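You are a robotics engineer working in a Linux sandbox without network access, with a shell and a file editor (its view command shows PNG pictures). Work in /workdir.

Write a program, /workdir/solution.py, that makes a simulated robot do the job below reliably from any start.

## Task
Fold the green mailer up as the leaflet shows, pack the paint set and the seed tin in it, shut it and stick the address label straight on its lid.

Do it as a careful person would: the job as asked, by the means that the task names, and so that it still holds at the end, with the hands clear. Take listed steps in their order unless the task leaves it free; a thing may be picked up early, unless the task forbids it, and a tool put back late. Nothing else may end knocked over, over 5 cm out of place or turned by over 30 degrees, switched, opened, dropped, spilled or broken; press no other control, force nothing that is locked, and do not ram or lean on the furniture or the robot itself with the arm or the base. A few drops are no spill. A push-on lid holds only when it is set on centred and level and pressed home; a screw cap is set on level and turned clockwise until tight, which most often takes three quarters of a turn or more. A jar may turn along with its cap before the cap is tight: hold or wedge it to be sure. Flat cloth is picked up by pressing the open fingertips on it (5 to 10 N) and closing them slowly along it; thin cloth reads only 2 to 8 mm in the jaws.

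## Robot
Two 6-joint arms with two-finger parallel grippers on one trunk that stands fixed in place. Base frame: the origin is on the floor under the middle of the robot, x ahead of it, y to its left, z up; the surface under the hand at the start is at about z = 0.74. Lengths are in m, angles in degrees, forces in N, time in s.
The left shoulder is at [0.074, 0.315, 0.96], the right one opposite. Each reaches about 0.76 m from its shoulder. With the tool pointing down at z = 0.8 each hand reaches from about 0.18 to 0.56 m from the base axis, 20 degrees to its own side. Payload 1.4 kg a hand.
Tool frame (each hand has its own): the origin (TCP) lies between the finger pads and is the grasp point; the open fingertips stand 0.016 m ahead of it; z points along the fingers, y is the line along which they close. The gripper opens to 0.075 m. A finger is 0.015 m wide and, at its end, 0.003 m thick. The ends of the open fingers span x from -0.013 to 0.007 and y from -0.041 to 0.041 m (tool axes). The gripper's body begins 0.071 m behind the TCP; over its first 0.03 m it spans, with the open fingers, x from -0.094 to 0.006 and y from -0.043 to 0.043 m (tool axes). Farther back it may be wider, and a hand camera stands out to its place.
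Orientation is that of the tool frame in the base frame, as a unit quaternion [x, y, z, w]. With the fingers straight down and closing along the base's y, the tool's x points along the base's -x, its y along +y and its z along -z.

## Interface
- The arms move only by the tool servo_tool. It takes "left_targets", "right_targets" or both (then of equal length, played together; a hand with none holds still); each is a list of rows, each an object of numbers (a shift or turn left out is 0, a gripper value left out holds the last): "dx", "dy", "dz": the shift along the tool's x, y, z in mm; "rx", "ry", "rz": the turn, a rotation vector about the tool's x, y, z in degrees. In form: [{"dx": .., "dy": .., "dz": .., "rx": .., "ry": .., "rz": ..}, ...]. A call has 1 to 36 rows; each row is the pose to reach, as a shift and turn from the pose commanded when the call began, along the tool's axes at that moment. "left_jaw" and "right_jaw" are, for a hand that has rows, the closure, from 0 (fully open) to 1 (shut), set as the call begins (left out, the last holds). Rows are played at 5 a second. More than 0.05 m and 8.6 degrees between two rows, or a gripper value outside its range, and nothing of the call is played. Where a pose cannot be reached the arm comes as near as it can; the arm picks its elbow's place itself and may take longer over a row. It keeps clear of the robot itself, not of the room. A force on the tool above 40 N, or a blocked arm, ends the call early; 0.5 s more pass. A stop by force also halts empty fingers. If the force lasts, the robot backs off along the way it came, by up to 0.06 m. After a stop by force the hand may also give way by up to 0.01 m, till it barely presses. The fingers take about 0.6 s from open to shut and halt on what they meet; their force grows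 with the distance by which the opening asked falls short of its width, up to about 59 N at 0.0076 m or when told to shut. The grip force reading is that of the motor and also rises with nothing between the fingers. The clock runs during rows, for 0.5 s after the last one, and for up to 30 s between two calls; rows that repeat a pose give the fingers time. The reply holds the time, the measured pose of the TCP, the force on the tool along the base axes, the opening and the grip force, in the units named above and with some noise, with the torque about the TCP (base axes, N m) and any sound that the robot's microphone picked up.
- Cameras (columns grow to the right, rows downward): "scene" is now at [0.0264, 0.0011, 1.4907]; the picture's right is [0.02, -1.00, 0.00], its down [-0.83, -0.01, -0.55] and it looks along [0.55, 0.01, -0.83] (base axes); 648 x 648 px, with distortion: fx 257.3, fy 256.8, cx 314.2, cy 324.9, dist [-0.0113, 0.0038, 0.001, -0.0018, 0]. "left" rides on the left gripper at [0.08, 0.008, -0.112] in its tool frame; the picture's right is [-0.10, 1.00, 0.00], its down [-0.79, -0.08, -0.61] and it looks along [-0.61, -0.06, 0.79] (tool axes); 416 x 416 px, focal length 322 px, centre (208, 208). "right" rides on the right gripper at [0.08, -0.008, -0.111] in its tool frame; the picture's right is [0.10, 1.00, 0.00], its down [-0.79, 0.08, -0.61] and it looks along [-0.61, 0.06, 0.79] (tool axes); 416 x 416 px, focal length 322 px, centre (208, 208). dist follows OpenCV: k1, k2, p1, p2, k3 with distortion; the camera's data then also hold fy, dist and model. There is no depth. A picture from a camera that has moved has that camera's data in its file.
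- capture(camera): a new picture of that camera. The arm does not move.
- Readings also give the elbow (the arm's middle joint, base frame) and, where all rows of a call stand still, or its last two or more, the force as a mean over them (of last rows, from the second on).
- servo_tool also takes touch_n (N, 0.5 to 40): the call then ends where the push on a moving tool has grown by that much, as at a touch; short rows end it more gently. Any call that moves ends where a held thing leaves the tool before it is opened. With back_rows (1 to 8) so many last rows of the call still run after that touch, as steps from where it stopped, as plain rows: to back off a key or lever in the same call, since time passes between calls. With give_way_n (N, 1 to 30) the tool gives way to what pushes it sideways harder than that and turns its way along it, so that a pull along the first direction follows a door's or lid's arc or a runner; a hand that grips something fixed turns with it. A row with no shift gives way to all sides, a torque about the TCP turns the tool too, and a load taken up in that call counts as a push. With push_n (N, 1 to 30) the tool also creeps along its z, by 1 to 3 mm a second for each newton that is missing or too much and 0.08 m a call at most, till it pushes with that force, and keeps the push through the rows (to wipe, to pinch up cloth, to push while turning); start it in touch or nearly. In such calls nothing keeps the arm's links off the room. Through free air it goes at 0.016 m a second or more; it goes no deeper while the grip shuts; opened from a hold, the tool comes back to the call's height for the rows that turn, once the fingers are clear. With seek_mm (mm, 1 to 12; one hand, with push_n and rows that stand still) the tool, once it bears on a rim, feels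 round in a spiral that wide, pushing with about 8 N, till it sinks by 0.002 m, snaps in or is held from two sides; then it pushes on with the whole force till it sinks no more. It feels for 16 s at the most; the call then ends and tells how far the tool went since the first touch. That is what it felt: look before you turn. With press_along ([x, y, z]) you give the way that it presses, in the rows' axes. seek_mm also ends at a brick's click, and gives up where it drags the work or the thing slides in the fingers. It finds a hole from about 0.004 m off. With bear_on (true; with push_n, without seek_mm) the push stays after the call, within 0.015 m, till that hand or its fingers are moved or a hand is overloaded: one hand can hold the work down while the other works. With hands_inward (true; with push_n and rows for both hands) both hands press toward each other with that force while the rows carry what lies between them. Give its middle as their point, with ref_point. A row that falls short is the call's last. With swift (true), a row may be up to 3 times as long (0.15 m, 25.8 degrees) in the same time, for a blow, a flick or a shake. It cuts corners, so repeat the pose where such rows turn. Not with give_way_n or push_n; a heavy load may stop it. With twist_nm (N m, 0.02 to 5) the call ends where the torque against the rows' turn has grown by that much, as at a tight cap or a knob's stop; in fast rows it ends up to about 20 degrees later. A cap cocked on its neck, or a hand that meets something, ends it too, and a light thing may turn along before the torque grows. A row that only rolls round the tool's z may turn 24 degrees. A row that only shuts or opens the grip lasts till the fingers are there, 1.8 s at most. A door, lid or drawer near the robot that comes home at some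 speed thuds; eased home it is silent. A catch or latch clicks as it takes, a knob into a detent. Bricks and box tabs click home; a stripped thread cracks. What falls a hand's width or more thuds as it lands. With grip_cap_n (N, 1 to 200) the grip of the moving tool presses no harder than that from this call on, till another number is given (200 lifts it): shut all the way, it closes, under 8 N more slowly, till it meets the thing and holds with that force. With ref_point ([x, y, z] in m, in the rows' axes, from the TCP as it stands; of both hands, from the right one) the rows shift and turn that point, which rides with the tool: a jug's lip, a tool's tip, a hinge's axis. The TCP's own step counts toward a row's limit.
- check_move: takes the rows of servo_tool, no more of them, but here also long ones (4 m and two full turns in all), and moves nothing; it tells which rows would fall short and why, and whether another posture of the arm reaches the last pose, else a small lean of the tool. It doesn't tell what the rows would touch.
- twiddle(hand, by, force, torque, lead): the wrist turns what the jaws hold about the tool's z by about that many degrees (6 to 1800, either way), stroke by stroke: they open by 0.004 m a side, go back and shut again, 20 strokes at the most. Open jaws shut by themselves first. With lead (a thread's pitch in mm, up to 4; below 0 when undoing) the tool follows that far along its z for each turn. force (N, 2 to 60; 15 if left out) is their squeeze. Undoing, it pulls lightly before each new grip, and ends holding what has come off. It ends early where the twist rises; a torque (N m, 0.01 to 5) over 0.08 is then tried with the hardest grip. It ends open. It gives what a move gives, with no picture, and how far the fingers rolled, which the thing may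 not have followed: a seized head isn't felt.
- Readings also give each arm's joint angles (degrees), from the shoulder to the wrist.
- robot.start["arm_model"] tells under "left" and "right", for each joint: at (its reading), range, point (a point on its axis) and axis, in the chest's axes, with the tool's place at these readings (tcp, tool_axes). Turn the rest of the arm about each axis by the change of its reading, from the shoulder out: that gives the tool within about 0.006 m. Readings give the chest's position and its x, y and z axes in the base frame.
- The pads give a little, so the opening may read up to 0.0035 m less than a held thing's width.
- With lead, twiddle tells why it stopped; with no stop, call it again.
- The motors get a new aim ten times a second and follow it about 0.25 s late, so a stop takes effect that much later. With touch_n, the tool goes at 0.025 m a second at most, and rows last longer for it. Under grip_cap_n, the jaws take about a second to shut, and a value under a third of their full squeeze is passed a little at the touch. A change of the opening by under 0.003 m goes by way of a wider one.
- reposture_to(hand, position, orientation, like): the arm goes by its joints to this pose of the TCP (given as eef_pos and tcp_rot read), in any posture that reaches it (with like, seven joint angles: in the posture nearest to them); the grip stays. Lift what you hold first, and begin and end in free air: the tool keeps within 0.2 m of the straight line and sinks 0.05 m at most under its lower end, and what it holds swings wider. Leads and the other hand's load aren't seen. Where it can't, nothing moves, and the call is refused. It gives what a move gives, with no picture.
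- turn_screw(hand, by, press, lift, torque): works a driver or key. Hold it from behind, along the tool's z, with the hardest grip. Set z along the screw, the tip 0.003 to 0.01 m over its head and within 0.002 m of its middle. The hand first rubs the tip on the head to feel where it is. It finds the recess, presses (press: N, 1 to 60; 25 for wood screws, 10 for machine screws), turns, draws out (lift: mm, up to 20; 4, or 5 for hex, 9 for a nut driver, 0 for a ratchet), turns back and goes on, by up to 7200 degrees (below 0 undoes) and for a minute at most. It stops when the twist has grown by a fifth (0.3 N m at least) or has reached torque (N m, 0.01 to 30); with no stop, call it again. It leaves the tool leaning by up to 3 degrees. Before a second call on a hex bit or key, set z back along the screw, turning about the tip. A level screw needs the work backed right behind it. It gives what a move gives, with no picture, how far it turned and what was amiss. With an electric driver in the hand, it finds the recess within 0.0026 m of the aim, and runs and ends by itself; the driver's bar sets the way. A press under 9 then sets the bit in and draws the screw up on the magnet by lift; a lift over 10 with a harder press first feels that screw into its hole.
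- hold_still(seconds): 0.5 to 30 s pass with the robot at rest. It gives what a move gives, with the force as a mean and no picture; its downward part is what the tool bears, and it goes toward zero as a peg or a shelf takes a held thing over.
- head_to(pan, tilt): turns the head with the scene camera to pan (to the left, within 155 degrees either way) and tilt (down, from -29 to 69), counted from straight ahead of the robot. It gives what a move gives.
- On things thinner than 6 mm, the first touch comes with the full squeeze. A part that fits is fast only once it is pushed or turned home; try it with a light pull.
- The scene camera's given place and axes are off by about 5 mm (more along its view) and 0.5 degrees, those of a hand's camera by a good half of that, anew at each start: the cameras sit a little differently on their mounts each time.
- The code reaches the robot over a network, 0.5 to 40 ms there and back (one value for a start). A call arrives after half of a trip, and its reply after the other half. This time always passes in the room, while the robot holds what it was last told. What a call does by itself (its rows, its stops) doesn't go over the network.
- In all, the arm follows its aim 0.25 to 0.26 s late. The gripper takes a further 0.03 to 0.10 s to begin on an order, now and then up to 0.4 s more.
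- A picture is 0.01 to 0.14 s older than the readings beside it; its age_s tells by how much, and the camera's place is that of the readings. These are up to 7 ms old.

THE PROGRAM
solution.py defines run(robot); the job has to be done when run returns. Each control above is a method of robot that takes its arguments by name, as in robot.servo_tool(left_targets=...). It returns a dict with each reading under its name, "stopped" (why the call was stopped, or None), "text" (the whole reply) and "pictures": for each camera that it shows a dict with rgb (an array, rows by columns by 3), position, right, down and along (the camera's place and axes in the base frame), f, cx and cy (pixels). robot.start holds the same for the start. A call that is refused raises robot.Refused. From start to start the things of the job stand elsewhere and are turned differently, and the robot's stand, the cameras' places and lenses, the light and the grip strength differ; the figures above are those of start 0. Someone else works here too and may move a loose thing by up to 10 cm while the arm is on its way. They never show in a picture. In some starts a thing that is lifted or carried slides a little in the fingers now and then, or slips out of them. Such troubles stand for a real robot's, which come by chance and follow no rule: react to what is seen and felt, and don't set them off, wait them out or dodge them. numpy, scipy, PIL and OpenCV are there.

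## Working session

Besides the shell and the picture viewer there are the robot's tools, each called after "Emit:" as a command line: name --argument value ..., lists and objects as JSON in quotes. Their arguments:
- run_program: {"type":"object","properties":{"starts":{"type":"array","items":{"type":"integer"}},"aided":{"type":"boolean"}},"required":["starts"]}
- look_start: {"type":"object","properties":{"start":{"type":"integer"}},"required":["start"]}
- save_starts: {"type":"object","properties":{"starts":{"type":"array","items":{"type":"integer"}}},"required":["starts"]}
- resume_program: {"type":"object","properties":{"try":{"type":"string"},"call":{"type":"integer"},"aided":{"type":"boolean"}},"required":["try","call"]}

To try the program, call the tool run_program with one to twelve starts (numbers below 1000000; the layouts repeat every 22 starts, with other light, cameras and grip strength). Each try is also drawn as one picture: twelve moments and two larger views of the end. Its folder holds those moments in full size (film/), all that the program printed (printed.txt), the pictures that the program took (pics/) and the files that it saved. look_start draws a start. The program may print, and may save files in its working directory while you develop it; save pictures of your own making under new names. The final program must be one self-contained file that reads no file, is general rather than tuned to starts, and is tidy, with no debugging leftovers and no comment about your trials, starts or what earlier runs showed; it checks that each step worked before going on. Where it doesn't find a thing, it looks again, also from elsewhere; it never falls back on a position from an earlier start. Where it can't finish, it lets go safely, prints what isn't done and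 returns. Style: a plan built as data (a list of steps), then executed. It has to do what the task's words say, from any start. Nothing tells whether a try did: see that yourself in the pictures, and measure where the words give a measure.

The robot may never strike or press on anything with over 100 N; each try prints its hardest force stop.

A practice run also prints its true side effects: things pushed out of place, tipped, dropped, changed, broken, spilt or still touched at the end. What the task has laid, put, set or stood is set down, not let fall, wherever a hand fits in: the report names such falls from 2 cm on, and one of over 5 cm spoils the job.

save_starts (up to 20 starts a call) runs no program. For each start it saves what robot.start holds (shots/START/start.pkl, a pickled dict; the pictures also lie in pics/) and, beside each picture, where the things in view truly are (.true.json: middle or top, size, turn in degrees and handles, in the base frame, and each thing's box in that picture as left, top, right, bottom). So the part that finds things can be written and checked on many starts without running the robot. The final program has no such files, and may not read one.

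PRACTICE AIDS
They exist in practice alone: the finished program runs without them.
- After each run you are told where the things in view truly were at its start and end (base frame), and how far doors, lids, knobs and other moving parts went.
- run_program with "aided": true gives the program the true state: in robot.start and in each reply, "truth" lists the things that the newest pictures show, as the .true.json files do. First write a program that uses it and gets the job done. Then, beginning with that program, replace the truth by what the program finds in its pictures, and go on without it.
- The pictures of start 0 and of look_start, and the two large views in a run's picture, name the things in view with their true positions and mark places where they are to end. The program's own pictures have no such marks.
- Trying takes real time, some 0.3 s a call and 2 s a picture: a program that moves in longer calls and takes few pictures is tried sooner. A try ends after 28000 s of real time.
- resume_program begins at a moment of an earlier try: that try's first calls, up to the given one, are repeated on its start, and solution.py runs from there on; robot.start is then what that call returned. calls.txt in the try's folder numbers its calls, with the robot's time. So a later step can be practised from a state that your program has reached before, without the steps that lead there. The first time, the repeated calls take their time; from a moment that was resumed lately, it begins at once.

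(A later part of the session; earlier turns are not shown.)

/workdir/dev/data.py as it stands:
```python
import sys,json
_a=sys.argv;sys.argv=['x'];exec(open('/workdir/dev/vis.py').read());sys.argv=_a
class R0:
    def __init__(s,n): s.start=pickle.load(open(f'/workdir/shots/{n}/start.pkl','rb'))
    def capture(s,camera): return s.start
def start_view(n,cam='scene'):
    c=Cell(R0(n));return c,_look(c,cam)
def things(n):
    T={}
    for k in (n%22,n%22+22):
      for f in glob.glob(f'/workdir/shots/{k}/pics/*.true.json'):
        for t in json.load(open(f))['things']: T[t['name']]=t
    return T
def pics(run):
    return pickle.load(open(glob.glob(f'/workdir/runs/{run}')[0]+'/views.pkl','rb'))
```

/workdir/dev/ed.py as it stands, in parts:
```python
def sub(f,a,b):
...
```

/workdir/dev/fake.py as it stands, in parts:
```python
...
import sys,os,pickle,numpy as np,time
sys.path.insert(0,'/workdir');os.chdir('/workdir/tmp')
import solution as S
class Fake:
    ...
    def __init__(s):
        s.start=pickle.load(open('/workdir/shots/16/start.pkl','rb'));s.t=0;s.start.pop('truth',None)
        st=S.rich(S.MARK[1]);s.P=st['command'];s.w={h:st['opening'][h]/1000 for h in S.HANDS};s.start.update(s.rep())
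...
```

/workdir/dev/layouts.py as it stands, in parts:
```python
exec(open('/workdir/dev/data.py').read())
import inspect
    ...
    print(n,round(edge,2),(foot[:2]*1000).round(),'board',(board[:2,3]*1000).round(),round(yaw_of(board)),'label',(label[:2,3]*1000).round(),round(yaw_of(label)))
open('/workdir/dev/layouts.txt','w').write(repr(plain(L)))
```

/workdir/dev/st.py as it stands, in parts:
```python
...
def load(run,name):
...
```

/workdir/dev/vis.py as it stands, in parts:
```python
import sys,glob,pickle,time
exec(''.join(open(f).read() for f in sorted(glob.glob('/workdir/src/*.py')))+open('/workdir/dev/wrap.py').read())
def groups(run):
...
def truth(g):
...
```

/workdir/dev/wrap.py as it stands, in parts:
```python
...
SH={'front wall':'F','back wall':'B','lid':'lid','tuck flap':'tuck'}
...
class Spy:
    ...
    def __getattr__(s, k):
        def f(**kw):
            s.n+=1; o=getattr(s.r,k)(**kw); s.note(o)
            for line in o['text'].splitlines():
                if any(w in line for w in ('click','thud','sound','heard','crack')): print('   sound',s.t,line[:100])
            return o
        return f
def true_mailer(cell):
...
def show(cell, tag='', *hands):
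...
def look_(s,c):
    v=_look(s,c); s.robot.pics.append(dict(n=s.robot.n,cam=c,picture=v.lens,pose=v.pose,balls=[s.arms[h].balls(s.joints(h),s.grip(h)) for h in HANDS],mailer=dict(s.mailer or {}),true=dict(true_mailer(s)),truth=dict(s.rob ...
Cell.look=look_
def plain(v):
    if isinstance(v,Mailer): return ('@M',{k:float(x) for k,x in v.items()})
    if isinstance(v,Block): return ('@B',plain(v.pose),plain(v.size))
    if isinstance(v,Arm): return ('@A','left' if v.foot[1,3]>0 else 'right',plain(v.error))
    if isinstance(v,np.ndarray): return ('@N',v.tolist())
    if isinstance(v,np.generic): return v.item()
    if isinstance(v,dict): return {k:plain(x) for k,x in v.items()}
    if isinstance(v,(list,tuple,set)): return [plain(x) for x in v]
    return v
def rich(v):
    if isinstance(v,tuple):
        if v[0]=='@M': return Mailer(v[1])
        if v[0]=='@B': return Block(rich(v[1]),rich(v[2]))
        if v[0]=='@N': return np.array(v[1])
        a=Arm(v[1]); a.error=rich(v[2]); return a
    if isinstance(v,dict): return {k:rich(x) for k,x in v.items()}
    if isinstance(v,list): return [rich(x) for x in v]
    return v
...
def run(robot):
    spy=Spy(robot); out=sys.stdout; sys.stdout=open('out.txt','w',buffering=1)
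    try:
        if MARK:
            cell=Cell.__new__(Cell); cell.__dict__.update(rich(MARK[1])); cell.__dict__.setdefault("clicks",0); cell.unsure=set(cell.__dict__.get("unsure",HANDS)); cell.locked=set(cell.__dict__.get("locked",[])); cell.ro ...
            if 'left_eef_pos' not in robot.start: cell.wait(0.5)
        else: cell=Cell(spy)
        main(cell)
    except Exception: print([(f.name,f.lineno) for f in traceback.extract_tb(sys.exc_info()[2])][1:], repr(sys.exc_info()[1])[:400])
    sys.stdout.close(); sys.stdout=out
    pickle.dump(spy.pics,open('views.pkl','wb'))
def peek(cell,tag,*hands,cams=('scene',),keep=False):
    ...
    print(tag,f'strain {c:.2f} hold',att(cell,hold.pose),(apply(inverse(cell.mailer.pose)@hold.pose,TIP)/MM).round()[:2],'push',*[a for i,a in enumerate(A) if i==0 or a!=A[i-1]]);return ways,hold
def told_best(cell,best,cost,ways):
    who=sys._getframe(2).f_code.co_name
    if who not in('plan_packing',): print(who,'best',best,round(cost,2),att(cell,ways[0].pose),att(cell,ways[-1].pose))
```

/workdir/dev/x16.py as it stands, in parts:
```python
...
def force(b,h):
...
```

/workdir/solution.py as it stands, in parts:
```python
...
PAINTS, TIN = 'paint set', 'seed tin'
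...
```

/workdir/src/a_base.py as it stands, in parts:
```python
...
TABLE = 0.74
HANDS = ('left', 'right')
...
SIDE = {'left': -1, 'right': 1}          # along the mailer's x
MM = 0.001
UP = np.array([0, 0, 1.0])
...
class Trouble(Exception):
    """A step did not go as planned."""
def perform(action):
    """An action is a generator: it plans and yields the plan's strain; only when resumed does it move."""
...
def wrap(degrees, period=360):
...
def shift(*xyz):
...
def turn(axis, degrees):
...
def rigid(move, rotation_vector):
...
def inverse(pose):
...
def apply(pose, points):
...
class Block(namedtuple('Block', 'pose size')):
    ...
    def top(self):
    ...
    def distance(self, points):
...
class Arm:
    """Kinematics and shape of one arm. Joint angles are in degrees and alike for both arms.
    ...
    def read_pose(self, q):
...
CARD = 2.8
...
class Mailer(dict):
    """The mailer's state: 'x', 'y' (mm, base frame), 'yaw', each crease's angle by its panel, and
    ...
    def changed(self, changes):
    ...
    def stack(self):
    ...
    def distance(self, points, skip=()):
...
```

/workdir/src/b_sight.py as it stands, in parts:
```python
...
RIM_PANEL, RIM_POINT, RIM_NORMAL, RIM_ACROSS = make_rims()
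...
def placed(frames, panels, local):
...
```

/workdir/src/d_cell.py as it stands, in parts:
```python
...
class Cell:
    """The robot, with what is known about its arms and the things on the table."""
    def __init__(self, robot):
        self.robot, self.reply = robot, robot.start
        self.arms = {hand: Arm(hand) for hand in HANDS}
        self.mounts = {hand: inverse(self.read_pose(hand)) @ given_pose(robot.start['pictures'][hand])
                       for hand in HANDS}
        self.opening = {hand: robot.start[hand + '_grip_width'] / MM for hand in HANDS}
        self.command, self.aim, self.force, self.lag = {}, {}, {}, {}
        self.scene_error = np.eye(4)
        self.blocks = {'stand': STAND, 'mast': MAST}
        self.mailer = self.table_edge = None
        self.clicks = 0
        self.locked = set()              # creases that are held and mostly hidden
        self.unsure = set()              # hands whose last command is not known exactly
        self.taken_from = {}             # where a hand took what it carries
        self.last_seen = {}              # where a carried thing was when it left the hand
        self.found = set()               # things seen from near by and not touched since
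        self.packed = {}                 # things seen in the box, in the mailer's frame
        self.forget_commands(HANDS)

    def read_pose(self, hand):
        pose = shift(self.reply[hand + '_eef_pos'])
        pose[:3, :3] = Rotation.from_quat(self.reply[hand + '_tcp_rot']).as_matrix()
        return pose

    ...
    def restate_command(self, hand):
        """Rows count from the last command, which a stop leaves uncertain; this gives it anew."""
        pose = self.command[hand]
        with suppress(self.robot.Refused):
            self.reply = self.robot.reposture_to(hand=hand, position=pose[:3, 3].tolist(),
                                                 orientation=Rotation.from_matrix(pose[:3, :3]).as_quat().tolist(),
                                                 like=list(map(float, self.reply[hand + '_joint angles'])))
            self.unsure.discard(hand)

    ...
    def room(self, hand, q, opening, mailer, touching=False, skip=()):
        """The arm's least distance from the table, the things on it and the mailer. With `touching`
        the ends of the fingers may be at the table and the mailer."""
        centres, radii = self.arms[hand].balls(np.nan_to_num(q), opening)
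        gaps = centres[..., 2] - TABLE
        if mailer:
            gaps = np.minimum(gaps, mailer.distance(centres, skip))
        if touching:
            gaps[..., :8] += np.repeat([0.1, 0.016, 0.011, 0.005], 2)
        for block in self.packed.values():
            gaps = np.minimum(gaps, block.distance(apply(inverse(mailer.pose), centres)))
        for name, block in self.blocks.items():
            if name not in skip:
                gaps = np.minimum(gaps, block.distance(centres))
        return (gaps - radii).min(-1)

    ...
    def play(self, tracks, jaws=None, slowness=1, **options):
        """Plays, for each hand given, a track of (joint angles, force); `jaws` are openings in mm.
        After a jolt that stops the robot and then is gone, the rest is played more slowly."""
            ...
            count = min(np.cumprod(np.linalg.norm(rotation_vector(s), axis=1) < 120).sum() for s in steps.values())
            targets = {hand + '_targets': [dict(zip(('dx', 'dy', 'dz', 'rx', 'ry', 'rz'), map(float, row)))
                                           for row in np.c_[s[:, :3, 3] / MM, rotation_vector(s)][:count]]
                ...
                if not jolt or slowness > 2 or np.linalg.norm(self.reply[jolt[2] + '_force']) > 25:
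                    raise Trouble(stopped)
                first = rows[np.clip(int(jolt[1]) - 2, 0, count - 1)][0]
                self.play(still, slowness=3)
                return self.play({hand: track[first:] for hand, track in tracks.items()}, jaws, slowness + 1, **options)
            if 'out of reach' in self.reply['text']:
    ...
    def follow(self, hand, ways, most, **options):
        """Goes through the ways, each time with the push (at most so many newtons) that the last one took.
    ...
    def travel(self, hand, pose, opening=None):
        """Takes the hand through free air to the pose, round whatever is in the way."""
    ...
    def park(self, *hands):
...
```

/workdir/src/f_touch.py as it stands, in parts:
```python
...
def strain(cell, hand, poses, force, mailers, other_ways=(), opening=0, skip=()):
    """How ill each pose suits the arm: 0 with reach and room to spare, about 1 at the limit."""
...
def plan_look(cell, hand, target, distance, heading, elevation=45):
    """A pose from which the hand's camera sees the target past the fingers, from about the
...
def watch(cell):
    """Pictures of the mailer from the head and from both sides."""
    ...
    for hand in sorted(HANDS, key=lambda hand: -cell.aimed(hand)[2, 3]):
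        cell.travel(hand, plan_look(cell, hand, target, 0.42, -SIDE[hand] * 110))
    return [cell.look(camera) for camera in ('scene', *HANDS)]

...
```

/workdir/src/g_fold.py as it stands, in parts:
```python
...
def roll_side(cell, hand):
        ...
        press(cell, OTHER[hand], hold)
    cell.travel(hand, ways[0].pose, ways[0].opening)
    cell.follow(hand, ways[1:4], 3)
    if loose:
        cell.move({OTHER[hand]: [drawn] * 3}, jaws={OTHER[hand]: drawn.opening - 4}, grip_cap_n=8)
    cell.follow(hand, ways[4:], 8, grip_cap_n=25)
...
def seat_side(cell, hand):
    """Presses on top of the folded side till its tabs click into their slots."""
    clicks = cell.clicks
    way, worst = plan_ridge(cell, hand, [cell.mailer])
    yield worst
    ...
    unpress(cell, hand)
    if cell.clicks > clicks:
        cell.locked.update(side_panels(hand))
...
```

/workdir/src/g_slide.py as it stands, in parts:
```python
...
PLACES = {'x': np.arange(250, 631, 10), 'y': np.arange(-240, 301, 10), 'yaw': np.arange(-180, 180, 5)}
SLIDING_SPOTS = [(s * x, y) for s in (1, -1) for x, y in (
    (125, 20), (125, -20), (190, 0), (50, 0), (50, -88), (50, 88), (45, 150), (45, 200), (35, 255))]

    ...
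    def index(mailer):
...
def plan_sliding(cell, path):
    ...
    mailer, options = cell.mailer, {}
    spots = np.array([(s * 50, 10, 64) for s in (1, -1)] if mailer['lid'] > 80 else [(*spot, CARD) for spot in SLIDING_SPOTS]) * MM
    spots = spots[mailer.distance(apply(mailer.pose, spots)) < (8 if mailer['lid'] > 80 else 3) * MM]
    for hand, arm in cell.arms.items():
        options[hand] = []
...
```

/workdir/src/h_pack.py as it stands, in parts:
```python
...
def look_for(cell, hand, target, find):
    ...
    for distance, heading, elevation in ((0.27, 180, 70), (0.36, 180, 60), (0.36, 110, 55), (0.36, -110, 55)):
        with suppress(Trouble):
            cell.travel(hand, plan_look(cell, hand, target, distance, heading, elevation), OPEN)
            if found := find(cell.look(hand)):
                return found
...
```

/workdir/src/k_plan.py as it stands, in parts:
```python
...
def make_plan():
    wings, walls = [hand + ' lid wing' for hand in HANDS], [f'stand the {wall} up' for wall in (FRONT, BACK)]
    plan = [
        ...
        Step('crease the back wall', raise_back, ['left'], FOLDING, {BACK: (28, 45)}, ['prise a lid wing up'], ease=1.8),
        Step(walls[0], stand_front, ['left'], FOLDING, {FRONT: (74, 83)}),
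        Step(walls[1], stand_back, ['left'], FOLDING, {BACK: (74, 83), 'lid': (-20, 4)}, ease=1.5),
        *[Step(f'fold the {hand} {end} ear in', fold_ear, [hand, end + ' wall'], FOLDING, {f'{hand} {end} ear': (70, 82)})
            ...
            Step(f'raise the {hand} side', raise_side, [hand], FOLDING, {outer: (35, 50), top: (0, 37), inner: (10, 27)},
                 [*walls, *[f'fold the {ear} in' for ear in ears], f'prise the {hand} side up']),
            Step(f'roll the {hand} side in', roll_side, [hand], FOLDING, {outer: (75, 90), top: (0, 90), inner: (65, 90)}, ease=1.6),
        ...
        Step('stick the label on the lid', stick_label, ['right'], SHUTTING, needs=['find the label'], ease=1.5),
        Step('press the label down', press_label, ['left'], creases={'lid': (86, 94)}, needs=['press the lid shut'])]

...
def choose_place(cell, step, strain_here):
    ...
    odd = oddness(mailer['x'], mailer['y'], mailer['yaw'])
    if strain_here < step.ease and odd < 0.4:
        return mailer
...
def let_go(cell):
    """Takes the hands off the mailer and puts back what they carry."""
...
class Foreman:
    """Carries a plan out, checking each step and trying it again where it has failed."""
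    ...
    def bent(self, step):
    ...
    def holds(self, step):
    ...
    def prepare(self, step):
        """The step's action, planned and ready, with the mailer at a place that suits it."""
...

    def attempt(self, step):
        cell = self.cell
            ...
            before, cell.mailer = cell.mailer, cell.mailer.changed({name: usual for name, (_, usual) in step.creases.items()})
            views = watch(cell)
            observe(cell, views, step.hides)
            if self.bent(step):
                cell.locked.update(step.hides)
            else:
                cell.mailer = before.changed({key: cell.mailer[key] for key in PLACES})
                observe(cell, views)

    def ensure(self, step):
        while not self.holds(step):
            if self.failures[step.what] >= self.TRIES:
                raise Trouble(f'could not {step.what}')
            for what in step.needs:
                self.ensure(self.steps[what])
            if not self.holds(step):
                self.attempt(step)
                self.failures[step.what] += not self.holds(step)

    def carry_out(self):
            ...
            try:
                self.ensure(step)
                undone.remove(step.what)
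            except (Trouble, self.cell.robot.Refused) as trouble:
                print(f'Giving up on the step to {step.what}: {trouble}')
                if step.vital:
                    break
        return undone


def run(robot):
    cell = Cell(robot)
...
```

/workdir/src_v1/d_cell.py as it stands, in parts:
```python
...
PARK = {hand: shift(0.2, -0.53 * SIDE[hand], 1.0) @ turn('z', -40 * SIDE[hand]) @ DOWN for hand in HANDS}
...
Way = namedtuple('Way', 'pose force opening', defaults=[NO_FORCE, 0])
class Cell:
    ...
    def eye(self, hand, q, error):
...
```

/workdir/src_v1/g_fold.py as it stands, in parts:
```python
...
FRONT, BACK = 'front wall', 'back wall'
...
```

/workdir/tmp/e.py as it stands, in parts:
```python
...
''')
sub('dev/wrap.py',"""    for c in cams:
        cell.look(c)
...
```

```bash
cd /workdir && python3 - <<'E'
import sys,re;sys.path.insert(0,'dev')
from ed import *
sub('k',"[*walls, *[f'fold the {ear} in' for ear in ears], f'prise","[*[f'fold the {ear} in' for ear in ears], f'prise")
sub('k',"    wings, walls = [hand + ' lid wing' for hand in HANDS], [f'stand the {wall} up' for wall in (FRONT, BACK)]","    wings = [hand + ' lid wing' for hand in HANDS]")
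sub('k',"walls[0]","'stand the front wall up'");sub('k',"walls[1]","'stand the back wall up'")
sub('k',"odd < 0.4","odd < 0.3")
sub('k','''        while not self.holds(step):
            if self.failures[step.what] >= self.TRIES:
                raise Trouble(f'could not {step.what}')
            for what in step.needs:
                self.ensure(self.steps[what])
            if not self.holds(step):
                self.attempt(step)
                self.failures[step.what] += not self.holds(step)
''','''        """Whether the step holds in the end."""
        while not self.holds(step):
            if self.failures[step.what] >= self.TRIES or any(
                    not self.ensure(need) and need.vital for need in map(self.steps.get, step.needs)):
                return False
            if not self.holds(step):
                self.attempt(step)
                self.failures[step.what] += not self.holds(step)
        return True
''')
sub('k','''            try:
                self.ensure(step)
                undone.remove(step.what)
            except (Trouble, self.cell.robot.Refused) as trouble:
                print(f'Giving up on the step to {step.what}: {trouble}')
                if step.vital:
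                    break
''','''            if self.ensure(step):
                undone.remove(step.what)
            elif step.vital:
                break
''')
s=open('src/k_plan.py').read()
a=s.index('    def attempt(');b=s.index('    def ensure(')
s=s[:a]+'''    def act(self, step):
        action = self.prepare(step)
        self.tried.add(step.what)
        perform(action)
        self.finished.add(step.what)

    def inspect(self, step):
        """Matches the pictures with the mailer as the step should leave it, failing that as it was before."""
        cell, before = self.cell, self.cell.mailer
        cell.mailer = before.changed({name: usual for name, (_, usual) in step.creases.items() if step.what in self.tried})
        try:
            views = watch(cell)
        except Trouble:
            cell.mailer = before
            raise
        observe(cell, views, step.hides)
        if self.bent(step):
            cell.locked.update(step.hides)
        else:
            cell.mailer = before.changed({key: cell.mailer[key] for key in PLACES})
            observe(cell, views)

    def attempt(self, step):
        for part in [self.act] + [self.inspect] * bool(step.creases or step.station):
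            try:
                part(step)
            except (Trouble, self.cell.robot.Refused) as trouble:
                print(f'While trying to {step.what}: {trouble}')
                let_go(self.cell)

'''+s[b:]
open('src/k_plan.py','w').write(s)
sub('src/g_fold.py',"    clicks = cell.clicks\n","");sub('src/g_fold.py',"if cell.clicks > clicks:","if cell.clicks:")
sub('src/g_fold.py',"    cell.travel(hand, ways[0].pose, ways[0].opening)\n    cell.follow(hand, ways[1:4], 3)","    cell.clicks = 0\n    cell.travel(hand, ways[0].pose, ways[0].opening)\n    cell.follow(hand, ways[1:4], 3)")
sub('d','''        if touching:
            gaps[..., :8] += np.repeat([0.1, 0.016, 0.011, 0.005], 2)
        for block in self.packed.values():
            gaps = np.minimum(gaps, block.distance(apply(inverse(mailer.pose), centres)))
''','''        for block in self.packed.values():
            gaps = np.minimum(gaps, block.distance(apply(inverse(mailer.pose), centres)))
        if touching:
            gaps[..., :8] += np.repeat([0.1, 0.016, 0.011, 0.005], 2)
''')
sub('d','''        gaps = centres[..., 2] - TABLE
        if mailer:
            gaps = np.minimum(gaps, mailer.distance(centres, skip))
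''','''        gaps = np.minimum(centres[..., 2] - TABLE, mailer.distance(centres, skip))
''')
sub('d',"                    raise Trouble(stopped)\n","                    raise Trouble(stopped)\n                if jolt[3] == 'held thing' and self.arms[jolt[2]].load:\n                    raise Trouble(stopped)\n")
sub('f',"        cell.travel(hand, plan_look(cell, hand, target, 0.42, -SIDE[hand] * 110))\n","        with suppress(Trouble):\n            cell.travel(hand, plan_look(cell, hand, target, 0.42, -SIDE[hand] * 110))\n")
sub('k','''        try:
            views = watch(cell)
        except Trouble:
            cell.mailer = before
            raise
''','''        views = watch(cell)
''')
sub('src/g_slide.py','''    spots = np.array([(s * 50, 10, 64) for s in (1, -1)] if mailer['lid'] > 80 else [(*spot, CARD) for spot in SLIDING_SPOTS]) * MM
    spots = spots[mailer.distance(apply(mailer.pose, spots)) < (8 if mailer['lid'] > 80 else 3) * MM]
''','''    if mailer['lid'] > 80:
        spots = np.array([(55, 10, 64), (-55, 10, 64)]) * MM
    else:
        spots = [*SLIDING_SPOTS[mailer.distance(apply(mailer.pose, SLIDING_SPOTS)) < 3 * MM],
                 *[thing.top for thing in cell.packed.values()]]
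''')
sub('src/g_slide.py','''SLIDING_SPOTS = [(s * x, y) for s in (1, -1) for x, y in (''','''SLIDING_SPOTS = MM * np.array([(s * x, y, CARD) for s in (1, -1) for x, y in (''')
sub('src/g_slide.py','(35, 255))]','(35, 255))])')
# dev wrapper
s=open('dev/wrap.py').read()
s=s.replace("picture=v.lens,","picture={k:x for k,x in v.lens.items() if k!='rgb'},")
s=s.replace("    if isinstance(v,np.ndarray): return ('@N'","    if isinstance(v,Way): return ('@W',*map(plain,v))\n    if isinstance(v,set): return ('@S',sorted(v))\n    if isinstance(v,np.ndarray): return ('@N'")
s=s.replace("        if v[0]=='@N'","        if v[0]=='@W': return Way(*map(rich,v[1:]))\n        if v[0]=='@S': return set(v[1])\n        if v[0]=='@N'")
s=s.replace("def run(robot):","final_run=run\ndef run(robot):")
s=s[:s.index('def told_best')]
s+='''
DETAIL=[]
_move=Cell.move
def move_(s,ways,*a,**k):
    _move(s,ways,*a,**k);who=sys._getframe(1).f_code.co_name;up=sys._getframe(2).f_code.co_name
    if any(d in (who,up,NOW[0]) for d in DETAIL): peek(s,' .'+who,*ways,cams=list(ways))
    else: s.robot.fresh=[];show(s,' .'+who,*ways)
Cell.move=move_
_wait=Cell.wait
def wait_(s,t):
    _wait(s,t)
    if t>1 and s.mailer: peek(s,' .wait',*HANDS,cams=['scene',*HANDS] if NOW[0] in DETAIL else [NOW[1]])
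Cell.wait=wait_
NOW=['','scene']
_observe=observe
def observe(cell,views=None,hidden=()):
    _observe(cell,views,hidden);T={};m=cell.mailer
    for p in cell.robot.pics[-3:]:
        p['watch']=f'{NOW[0]}{cell.robot.n}'
        T.update({n:v for n,v in p['true'].items() if n in('x','y','yaw') and 'green mailer' in p['fresh'] or 'green mailer '+n in p['fresh']})
    c=[n for n in ('x','y','yaw',*SH) if abs(m[n]-SEEN[n])>3];SEEN.update({n:m[n] for n in c})
    print('  seen',*[f'{SH.get(n,n)}={m[n]:.0f}' for n in c],'|',*[f'{SH.get(n,n)}{m[n]-T[n]:+.0f}' for n in T if abs(wrap(m[n]-T[n]))>5])
SEEN=Mailer()
_choose=choose_place
def choose_place(cell,step,c):
    t=time.process_time();out=sys.stdout;sys.stdout=open('/dev/null','w')
    try: p=_choose(cell,step,c)
    finally: sys.stdout=out
    print(f'  strain {c:.1f}',*([] if p is cell.mailer else ['-> slide',*[round(p[k]) for k in PLACES]]),f'({time.process_time()-t:.0f}s)'*(time.process_time()-t>1));return p
choose_place_=choose_place
_attempt=Foreman.attempt
def attempt_(s,step):
    c=s.cell;NOW[:]=step.action.__name__,(step.args[0] if step.args else 'scene')
    c.boss=[s.tried,s.finished,TOP[0]];name=f'{c.robot.n}'
    open(f'mark_{name}.txt','w').write(repr((c.robot.n,plain({k:v for k,v in c.__dict__.items() if k not in('robot','reply')}))))
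    print(f'== {c.robot.t:.0f}s #{name}',NOW[0],*step.args,'RETRY'*(step.what in s.tried))
    _attempt(s,step)
    if step.action is survey and c.mailer and 'green mailer' in c.robot.truth:
        t=c.robot.truth['green mailer'];m=c.mailer;c.gauge=(m['x']-t['centre'][0]*1000,m['y']-t['centre'][1]*1000,0);print('  gauge',np.round(c.gauge),'edge',round(c.table_edge,3),list(c.blocks))
    if step.action is calibrate: print('  .',c.arms[step.args[0]].error.round(1))
    if not s.holds(step): print('  FAILED')
Foreman.attempt=attempt_
TOP=['']
def work(cell,stop=None):
    f=Foreman(cell,make_plan());names=list(f.steps)
    if hasattr(cell,'boss'): f.tried,f.finished,first=cell.boss;names=names[names.index(first):]
    for n in names:
        TOP[0]=n
        if not f.ensure(f.steps[n]):
            print('GAVE UP',n)
            if f.steps[n].vital: break
        if stop and stop in n: return
    else: print('ALL DONE',round(cell.robot.t),'cpu',round(time.process_time()))
    let_go(cell);watch(cell);cell.park()
'''
s=s.replace("            return o\n","            if o.get('stopped'): print('   stop',s.t,o['stopped'][:90],[f.name for f in traceback.extract_stack() if f.name not in('f','play','move','move_')][-2:])\n            return o\n")
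open('dev/wrap.py','w').write(s)
sub('dev/data.py',"    return pickle.load(open(glob.glob(f'/workdir/runs/{run}')[0]+'/views.pkl','rb'))","""    d=glob.glob(f'/workdir/runs/{run}')[0];P=pickle.load(open(d+'/views.pkl','rb'))
    F=sorted(glob.glob(d+'/pics/*.png'),key=lambda p:int(p.split('/')[-1].split('_')[0]))[-len(P):]
    for p,f in zip(P,F):
        p['file']=f
        if 'rgb' not in p['picture']: assert p['cam'] in f;p['picture']['rgb']=cv2.imread(f)[...,::-1]
    return P""")
E
echo "def main(cell): work(cell)" > dev/all.py
cat > dev/sim.py <<'E'
"""Blind dry run over layouts."""
import sys,os,glob
os.chdir('/workdir/tmp')
exec(''.join(open(f).read() for f in sorted(glob.glob('/workdir/src/*.py')))+open('/workdir/dev/wrap.py').read())
plan_pair=_pp;Cell.move=_move;Cell.wait=_wait
LAY=rich(eval(open('/workdir/dev/layouts.txt').read()))
class Fake:
    class Refused(Exception): pass
    def __init__(s):
        s.start=pickle.load(open('/workdir/shots/16/start.pkl','rb'));s.t=0;s.start.pop('truth',None)
        s.P={h:Arm(h).read_pose(PARK[h]) for h in HANDS};s.w={h:.075 for h in HANDS};s.start.update(s.rep())
    def rep(s):
        o=dict(t=s.t,text='',stopped=None)
        for h in HANDS: o.update({h+'_eef_pos':s.P[h][:3,3],h+'_tcp_rot':Rotation.from_matrix(s.P[h][:3,:3]).as_quat(),h+'_grip_width':s.w[h],h+'_joint angles':[0]*7})
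        return o
    def check_move(s,**k): return dict(text='')
    def hold_still(s,seconds): s.t+=seconds;cell.clicks+=1;return s.rep()
    def reposture_to(s,**k): return s.rep()
    def head_to(s,**k): return s.rep()
    def servo_tool(s,**k):
        for h in HANDS:
            if h+'_targets' in k:
                r=list(k[h+'_targets'][-1].values());s.P[h]=s.P[h]@rigid(np.array(r[:3])/1000,r[3:]);n=len(k[h+'_targets']);assert np.isfinite(r).all()
            if h+'_jaw' in k: s.w[h]=0.075*(1-k[h+'_jaw']) or (NOW[0]=='pack' and 'grip_cap_n' in k)*SIZES[PAINTS if cell.packed else TIN][1]
        s.t+=n*0.2+0.5;return s.rep()
Cell.joints=lambda s,h:s.aim[h] if h in s.aim else PARK[h]
Cell.push=lambda s,h:s.force[h]
class V: pose=np.eye(4)
Cell.look=lambda s,c:V()
def observe(cell,views=None,hidden=()): views or watch(cell)
def find_thing(view,name,top,reach):
    if name==LABEL and NOW[0]=='press_label': return Block(shift(top)@turn('z',cell.mailer['yaw']),SIZES[name])
    return cell.blocks.get(name) or Block(shift(top)@shift(0,0,-SIZES[name][2]/2),SIZES[name])
def find_label(*a): return {LABEL:cell.blocks[LABEL]}
def survey(cell):
    yield 0
    cell.mailer=L['mailer'];cell.blocks.update(L['blocks']);cell.table_edge=L['edge']
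def calibrate(cell,h): yield 0
_fp=find_path;_ps=plan_sliding
def plan_sliding(cell,path):
    r=_ps(cell,path);n=len(r['left']);c=min(b.distance(placed(m.stack(),RIM_PANEL,RIM_POINT)).min() for m in path[:n] for b in cell.blocks.values())
    print(f'    stroke {n}/{len(path)} clear {c*1000:.0f}');return r
for n in sys.argv[2:]:
    L=LAY[int(n)];cell=Cell(Spy(Fake()));sys.stdout=open(f'sim{n}.txt','w',buffering=1)
    if sys.argv[1]=='late':
        perform(survey(cell));P=make_plan();k=[s.what for s in P].index('find the seed tin')
        cell.mailer=Mailer(x=max(410,L['edge']*1000+100),y=(L['blocks'][BOARD].top[1]+L['blocks'][LABEL].top[1])*300-20,yaw=-90)
        for s in P[:k]: cell.mailer.update({a:u for a,(_,u) in s.creases.items()})
        cell.boss=[{s.what for s in P[:k]},set(),P[k].what]
    try: work(cell,sys.argv[1] if sys.argv[1] not in('late','all') else None)
    except Exception: traceback.print_exc(file=sys.stdout)
E
cat > v.sh <<'E'
# compact log
grep -v ' \.\|strain.*hold\|  way\|  hold' $1 | sed 's/^== [0-9]*s /\n/' | tr -s ' ' | awk 'BEGIN{RS="";FS="\n"}{gsub(/\n/,"");print}' | cut -c1-${2:-260}
E
export OMP_NUM_THREADS=1; (python3 dev/sim.py 'lid wing' 2 1 4 5 7 & python3 dev/sim.py late 11 10 ; wait); for n in 2 1 4 5 7; do sh v.sh tmp/sim$n.txt | tail -n +4; done;  sh v.sh tmp/sim11.txt; sh v.sh tmp/sim10.txt
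```

```text
#0 prise_wing left Traceback (most recent call last): File "/workdir/dev/sim.py", line 50, in <module> try: work(cell,sys.argv[1] if sys.argv[1] not in('late','all') else None) ~~~~^^^^^^^^^^^^^^^^^^^^^^^^^^^^^^^^^^^^^^^^^^^^^^^^^^^^^^^^^^^^^^^^ File "<string>
#0 prise_wing left Traceback (most recent call last): File "/workdir/dev/sim.py", line 50, in <module> try: work(cell,sys.argv[1] if sys.argv[1] not in('late','all') else None) ~~~~^^^^^^^^^^^^^^^^^^^^^^^^^^^^^^^^^^^^^^^^^^^^^^^^^^^^^^^^^^^^^^^^ File "<string>
#0 prise_wing left Traceback (most recent call last): File "/workdir/dev/sim.py", line 50, in <module> try: work(cell,sys.argv[1] if sys.argv[1] not in('late','all') else None) ~~~~^^^^^^^^^^^^^^^^^^^^^^^^^^^^^^^^^^^^^^^^^^^^^^^^^^^^^^^^^^^^^^^^ File "<string>
#0 prise_wing left Traceback (most recent call last): File "/workdir/dev/sim.py", line 50, in <module> try: work(cell,sys.argv[1] if sys.argv[1] not in('late','all') else None) ~~~~^^^^^^^^^^^^^^^^^^^^^^^^^^^^^^^^^^^^^^^^^^^^^^^^^^^^^^^^^^^^^^^^ File "<string>
#0 prise_wing left Traceback (most recent call last): File "/workdir/dev/sim.py", line 50, in <module> try: work(cell,sys.argv[1] if sys.argv[1] not in('late','all') else None) ~~~~^^^^^^^^^^^^^^^^^^^^^^^^^^^^^^^^^^^^^^^^^^^^^^^^^^^^^^^^^^^^^^^^ File "<string>
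#0 locate left seed tin 
#3 pack left seed tin Traceback (most recent call last): File "/workdir/dev/sim.py", line 50, in <module> try: work(cell,sys.argv[1] if sys.argv[1] not in('late','all') else None) ~~~~^^^^^^^^^^^^^^^^^^^^^^^^^^^^^^^^^^^^^^^^^^^^^^^^^^^^^^^^^^^^^^^^ File "<stri
#0 locate left seed tin 
#3 pack left seed tin Traceback (most recent call last): File "/workdir/dev/sim.py", line 50, in <module> try: work(cell,sys.argv[1] if sys.argv[1] not in('late','all') else None) ~~~~^^^^^^^^^^^^^^^^^^^^^^^^^^^^^^^^^^^^^^^^^^^^^^^^^^^^^^^^^^^^^^^^ File "<stri
```

```bash
cd /workdir && ls src dev && wc -l src/*.py && tail -30 tmp/sim2.txt && tail -30 tmp/sim11.txt
```

```text
dev:
all.py
build.py
cam.py
common.py
data.py
e1.py
e2.py
e3.py
e4.py
e5.py
e6.py
e7.py
e8.py
e9.py
ed.py
f1.py
f10.py
f11.py
f12.py
f13.py
f14.py
f15.py
f2.py
f3.py
f4.py
f5.py
f6.py
f7.py
f8.py
f9.py
fake.py
flat.py
flat2.py
g7.py
hist.py
last.py
layouts.py
layouts.txt
lib0.py
lib1.py
model.py
mont.py
reach.py
sim.py
st.py
t1.py
t10.py
t11.py
t2.py
t20.py
t21.py
t22.py
t3.py
t4.py
t5.py
t6.py
t7.py
t8.py
t9.py
vis.py
wrap.py
x16.py

src:
a_base.py
b_sight.py
c_things.py
d_cell.py
e_survey.py
f_touch.py
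g_fold.py
g_slide.py
h_pack.py
i_shut.py
j_label.py
k_plan.py
   317 src/a_base.py
   255 src/b_sight.py
   114 src/c_things.py
   264 src/d_cell.py
    62 src/e_survey.py
   206 src/f_touch.py
   208 src/g_fold.py
    97 src/g_slide.py
   145 src/h_pack.py
    88 src/i_shut.py
   115 src/j_label.py
   188 src/k_plan.py
  2059 total
== 0s #0 survey 
== 0s #0 calibrate left 
  . [0. 0. 0. 0. 0. 0. 0. 0. 0. 0. 0. 0. 0. 0. 0. 0. 0. 0. 0. 0. 0.]
== 0s #0 calibrate right 
  . [0. 0. 0. 0. 0. 0. 0. 0. 0. 0. 0. 0. 0. 0. 0. 0. 0. 0. 0. 0. 0.]
== 0s #0 prise_wing left 
Traceback (most recent call last):
  File "/workdir/dev/sim.py", line 50, in <module>
    try: work(cell,sys.argv[1] if sys.argv[1] not in('late','all') else None)
         ~~~~^^^^^^^^^^^^^^^^^^^^^^^^^^^^^^^^^^^^^^^^^^^^^^^^^^^^^^^^^^^^^^^^
  File "<string>", line 2221, in work
  File "<string>", line 2038, in ensure
  File "<string>", line 2209, in attempt_
  File "<string>", line 2026, in attempt
  File "<string>", line 2006, in act
  File "<string>", line 1997, in prepare
  File "<string>", line 2199, in choose_place
  File "<string>", line 1939, in choose_place
  File "<string>", line 1937, in oddness
  File "<string>", line 1067, in lack
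AttributeError: 'float' object has no attribute 'clip'
== 0s #0 locate left seed tin 
== 3s #3 pack left seed tin 
Traceback (most recent call last):
  File "/workdir/dev/sim.py", line 50, in <module>
    try: work(cell,sys.argv[1] if sys.argv[1] not in('late','all') else None)
         ~~~~^^^^^^^^^^^^^^^^^^^^^^^^^^^^^^^^^^^^^^^^^^^^^^^^^^^^^^^^^^^^^^^^
  File "<string>", line 2221, in work
  File "<string>", line 2038, in ensure
  File "<string>", line 2209, in attempt_
  File "<string>", line 2026, in attempt
  File "<string>", line 2006, in act
  File "<string>", line 1997, in prepare
  File "<string>", line 2199, in choose_place
  File "<string>", line 1939, in choose_place
  File "<string>", line 1937, in oddness
  File "<string>", line 1067, in lack
AttributeError: 'float' object has no attribute 'clip'
```

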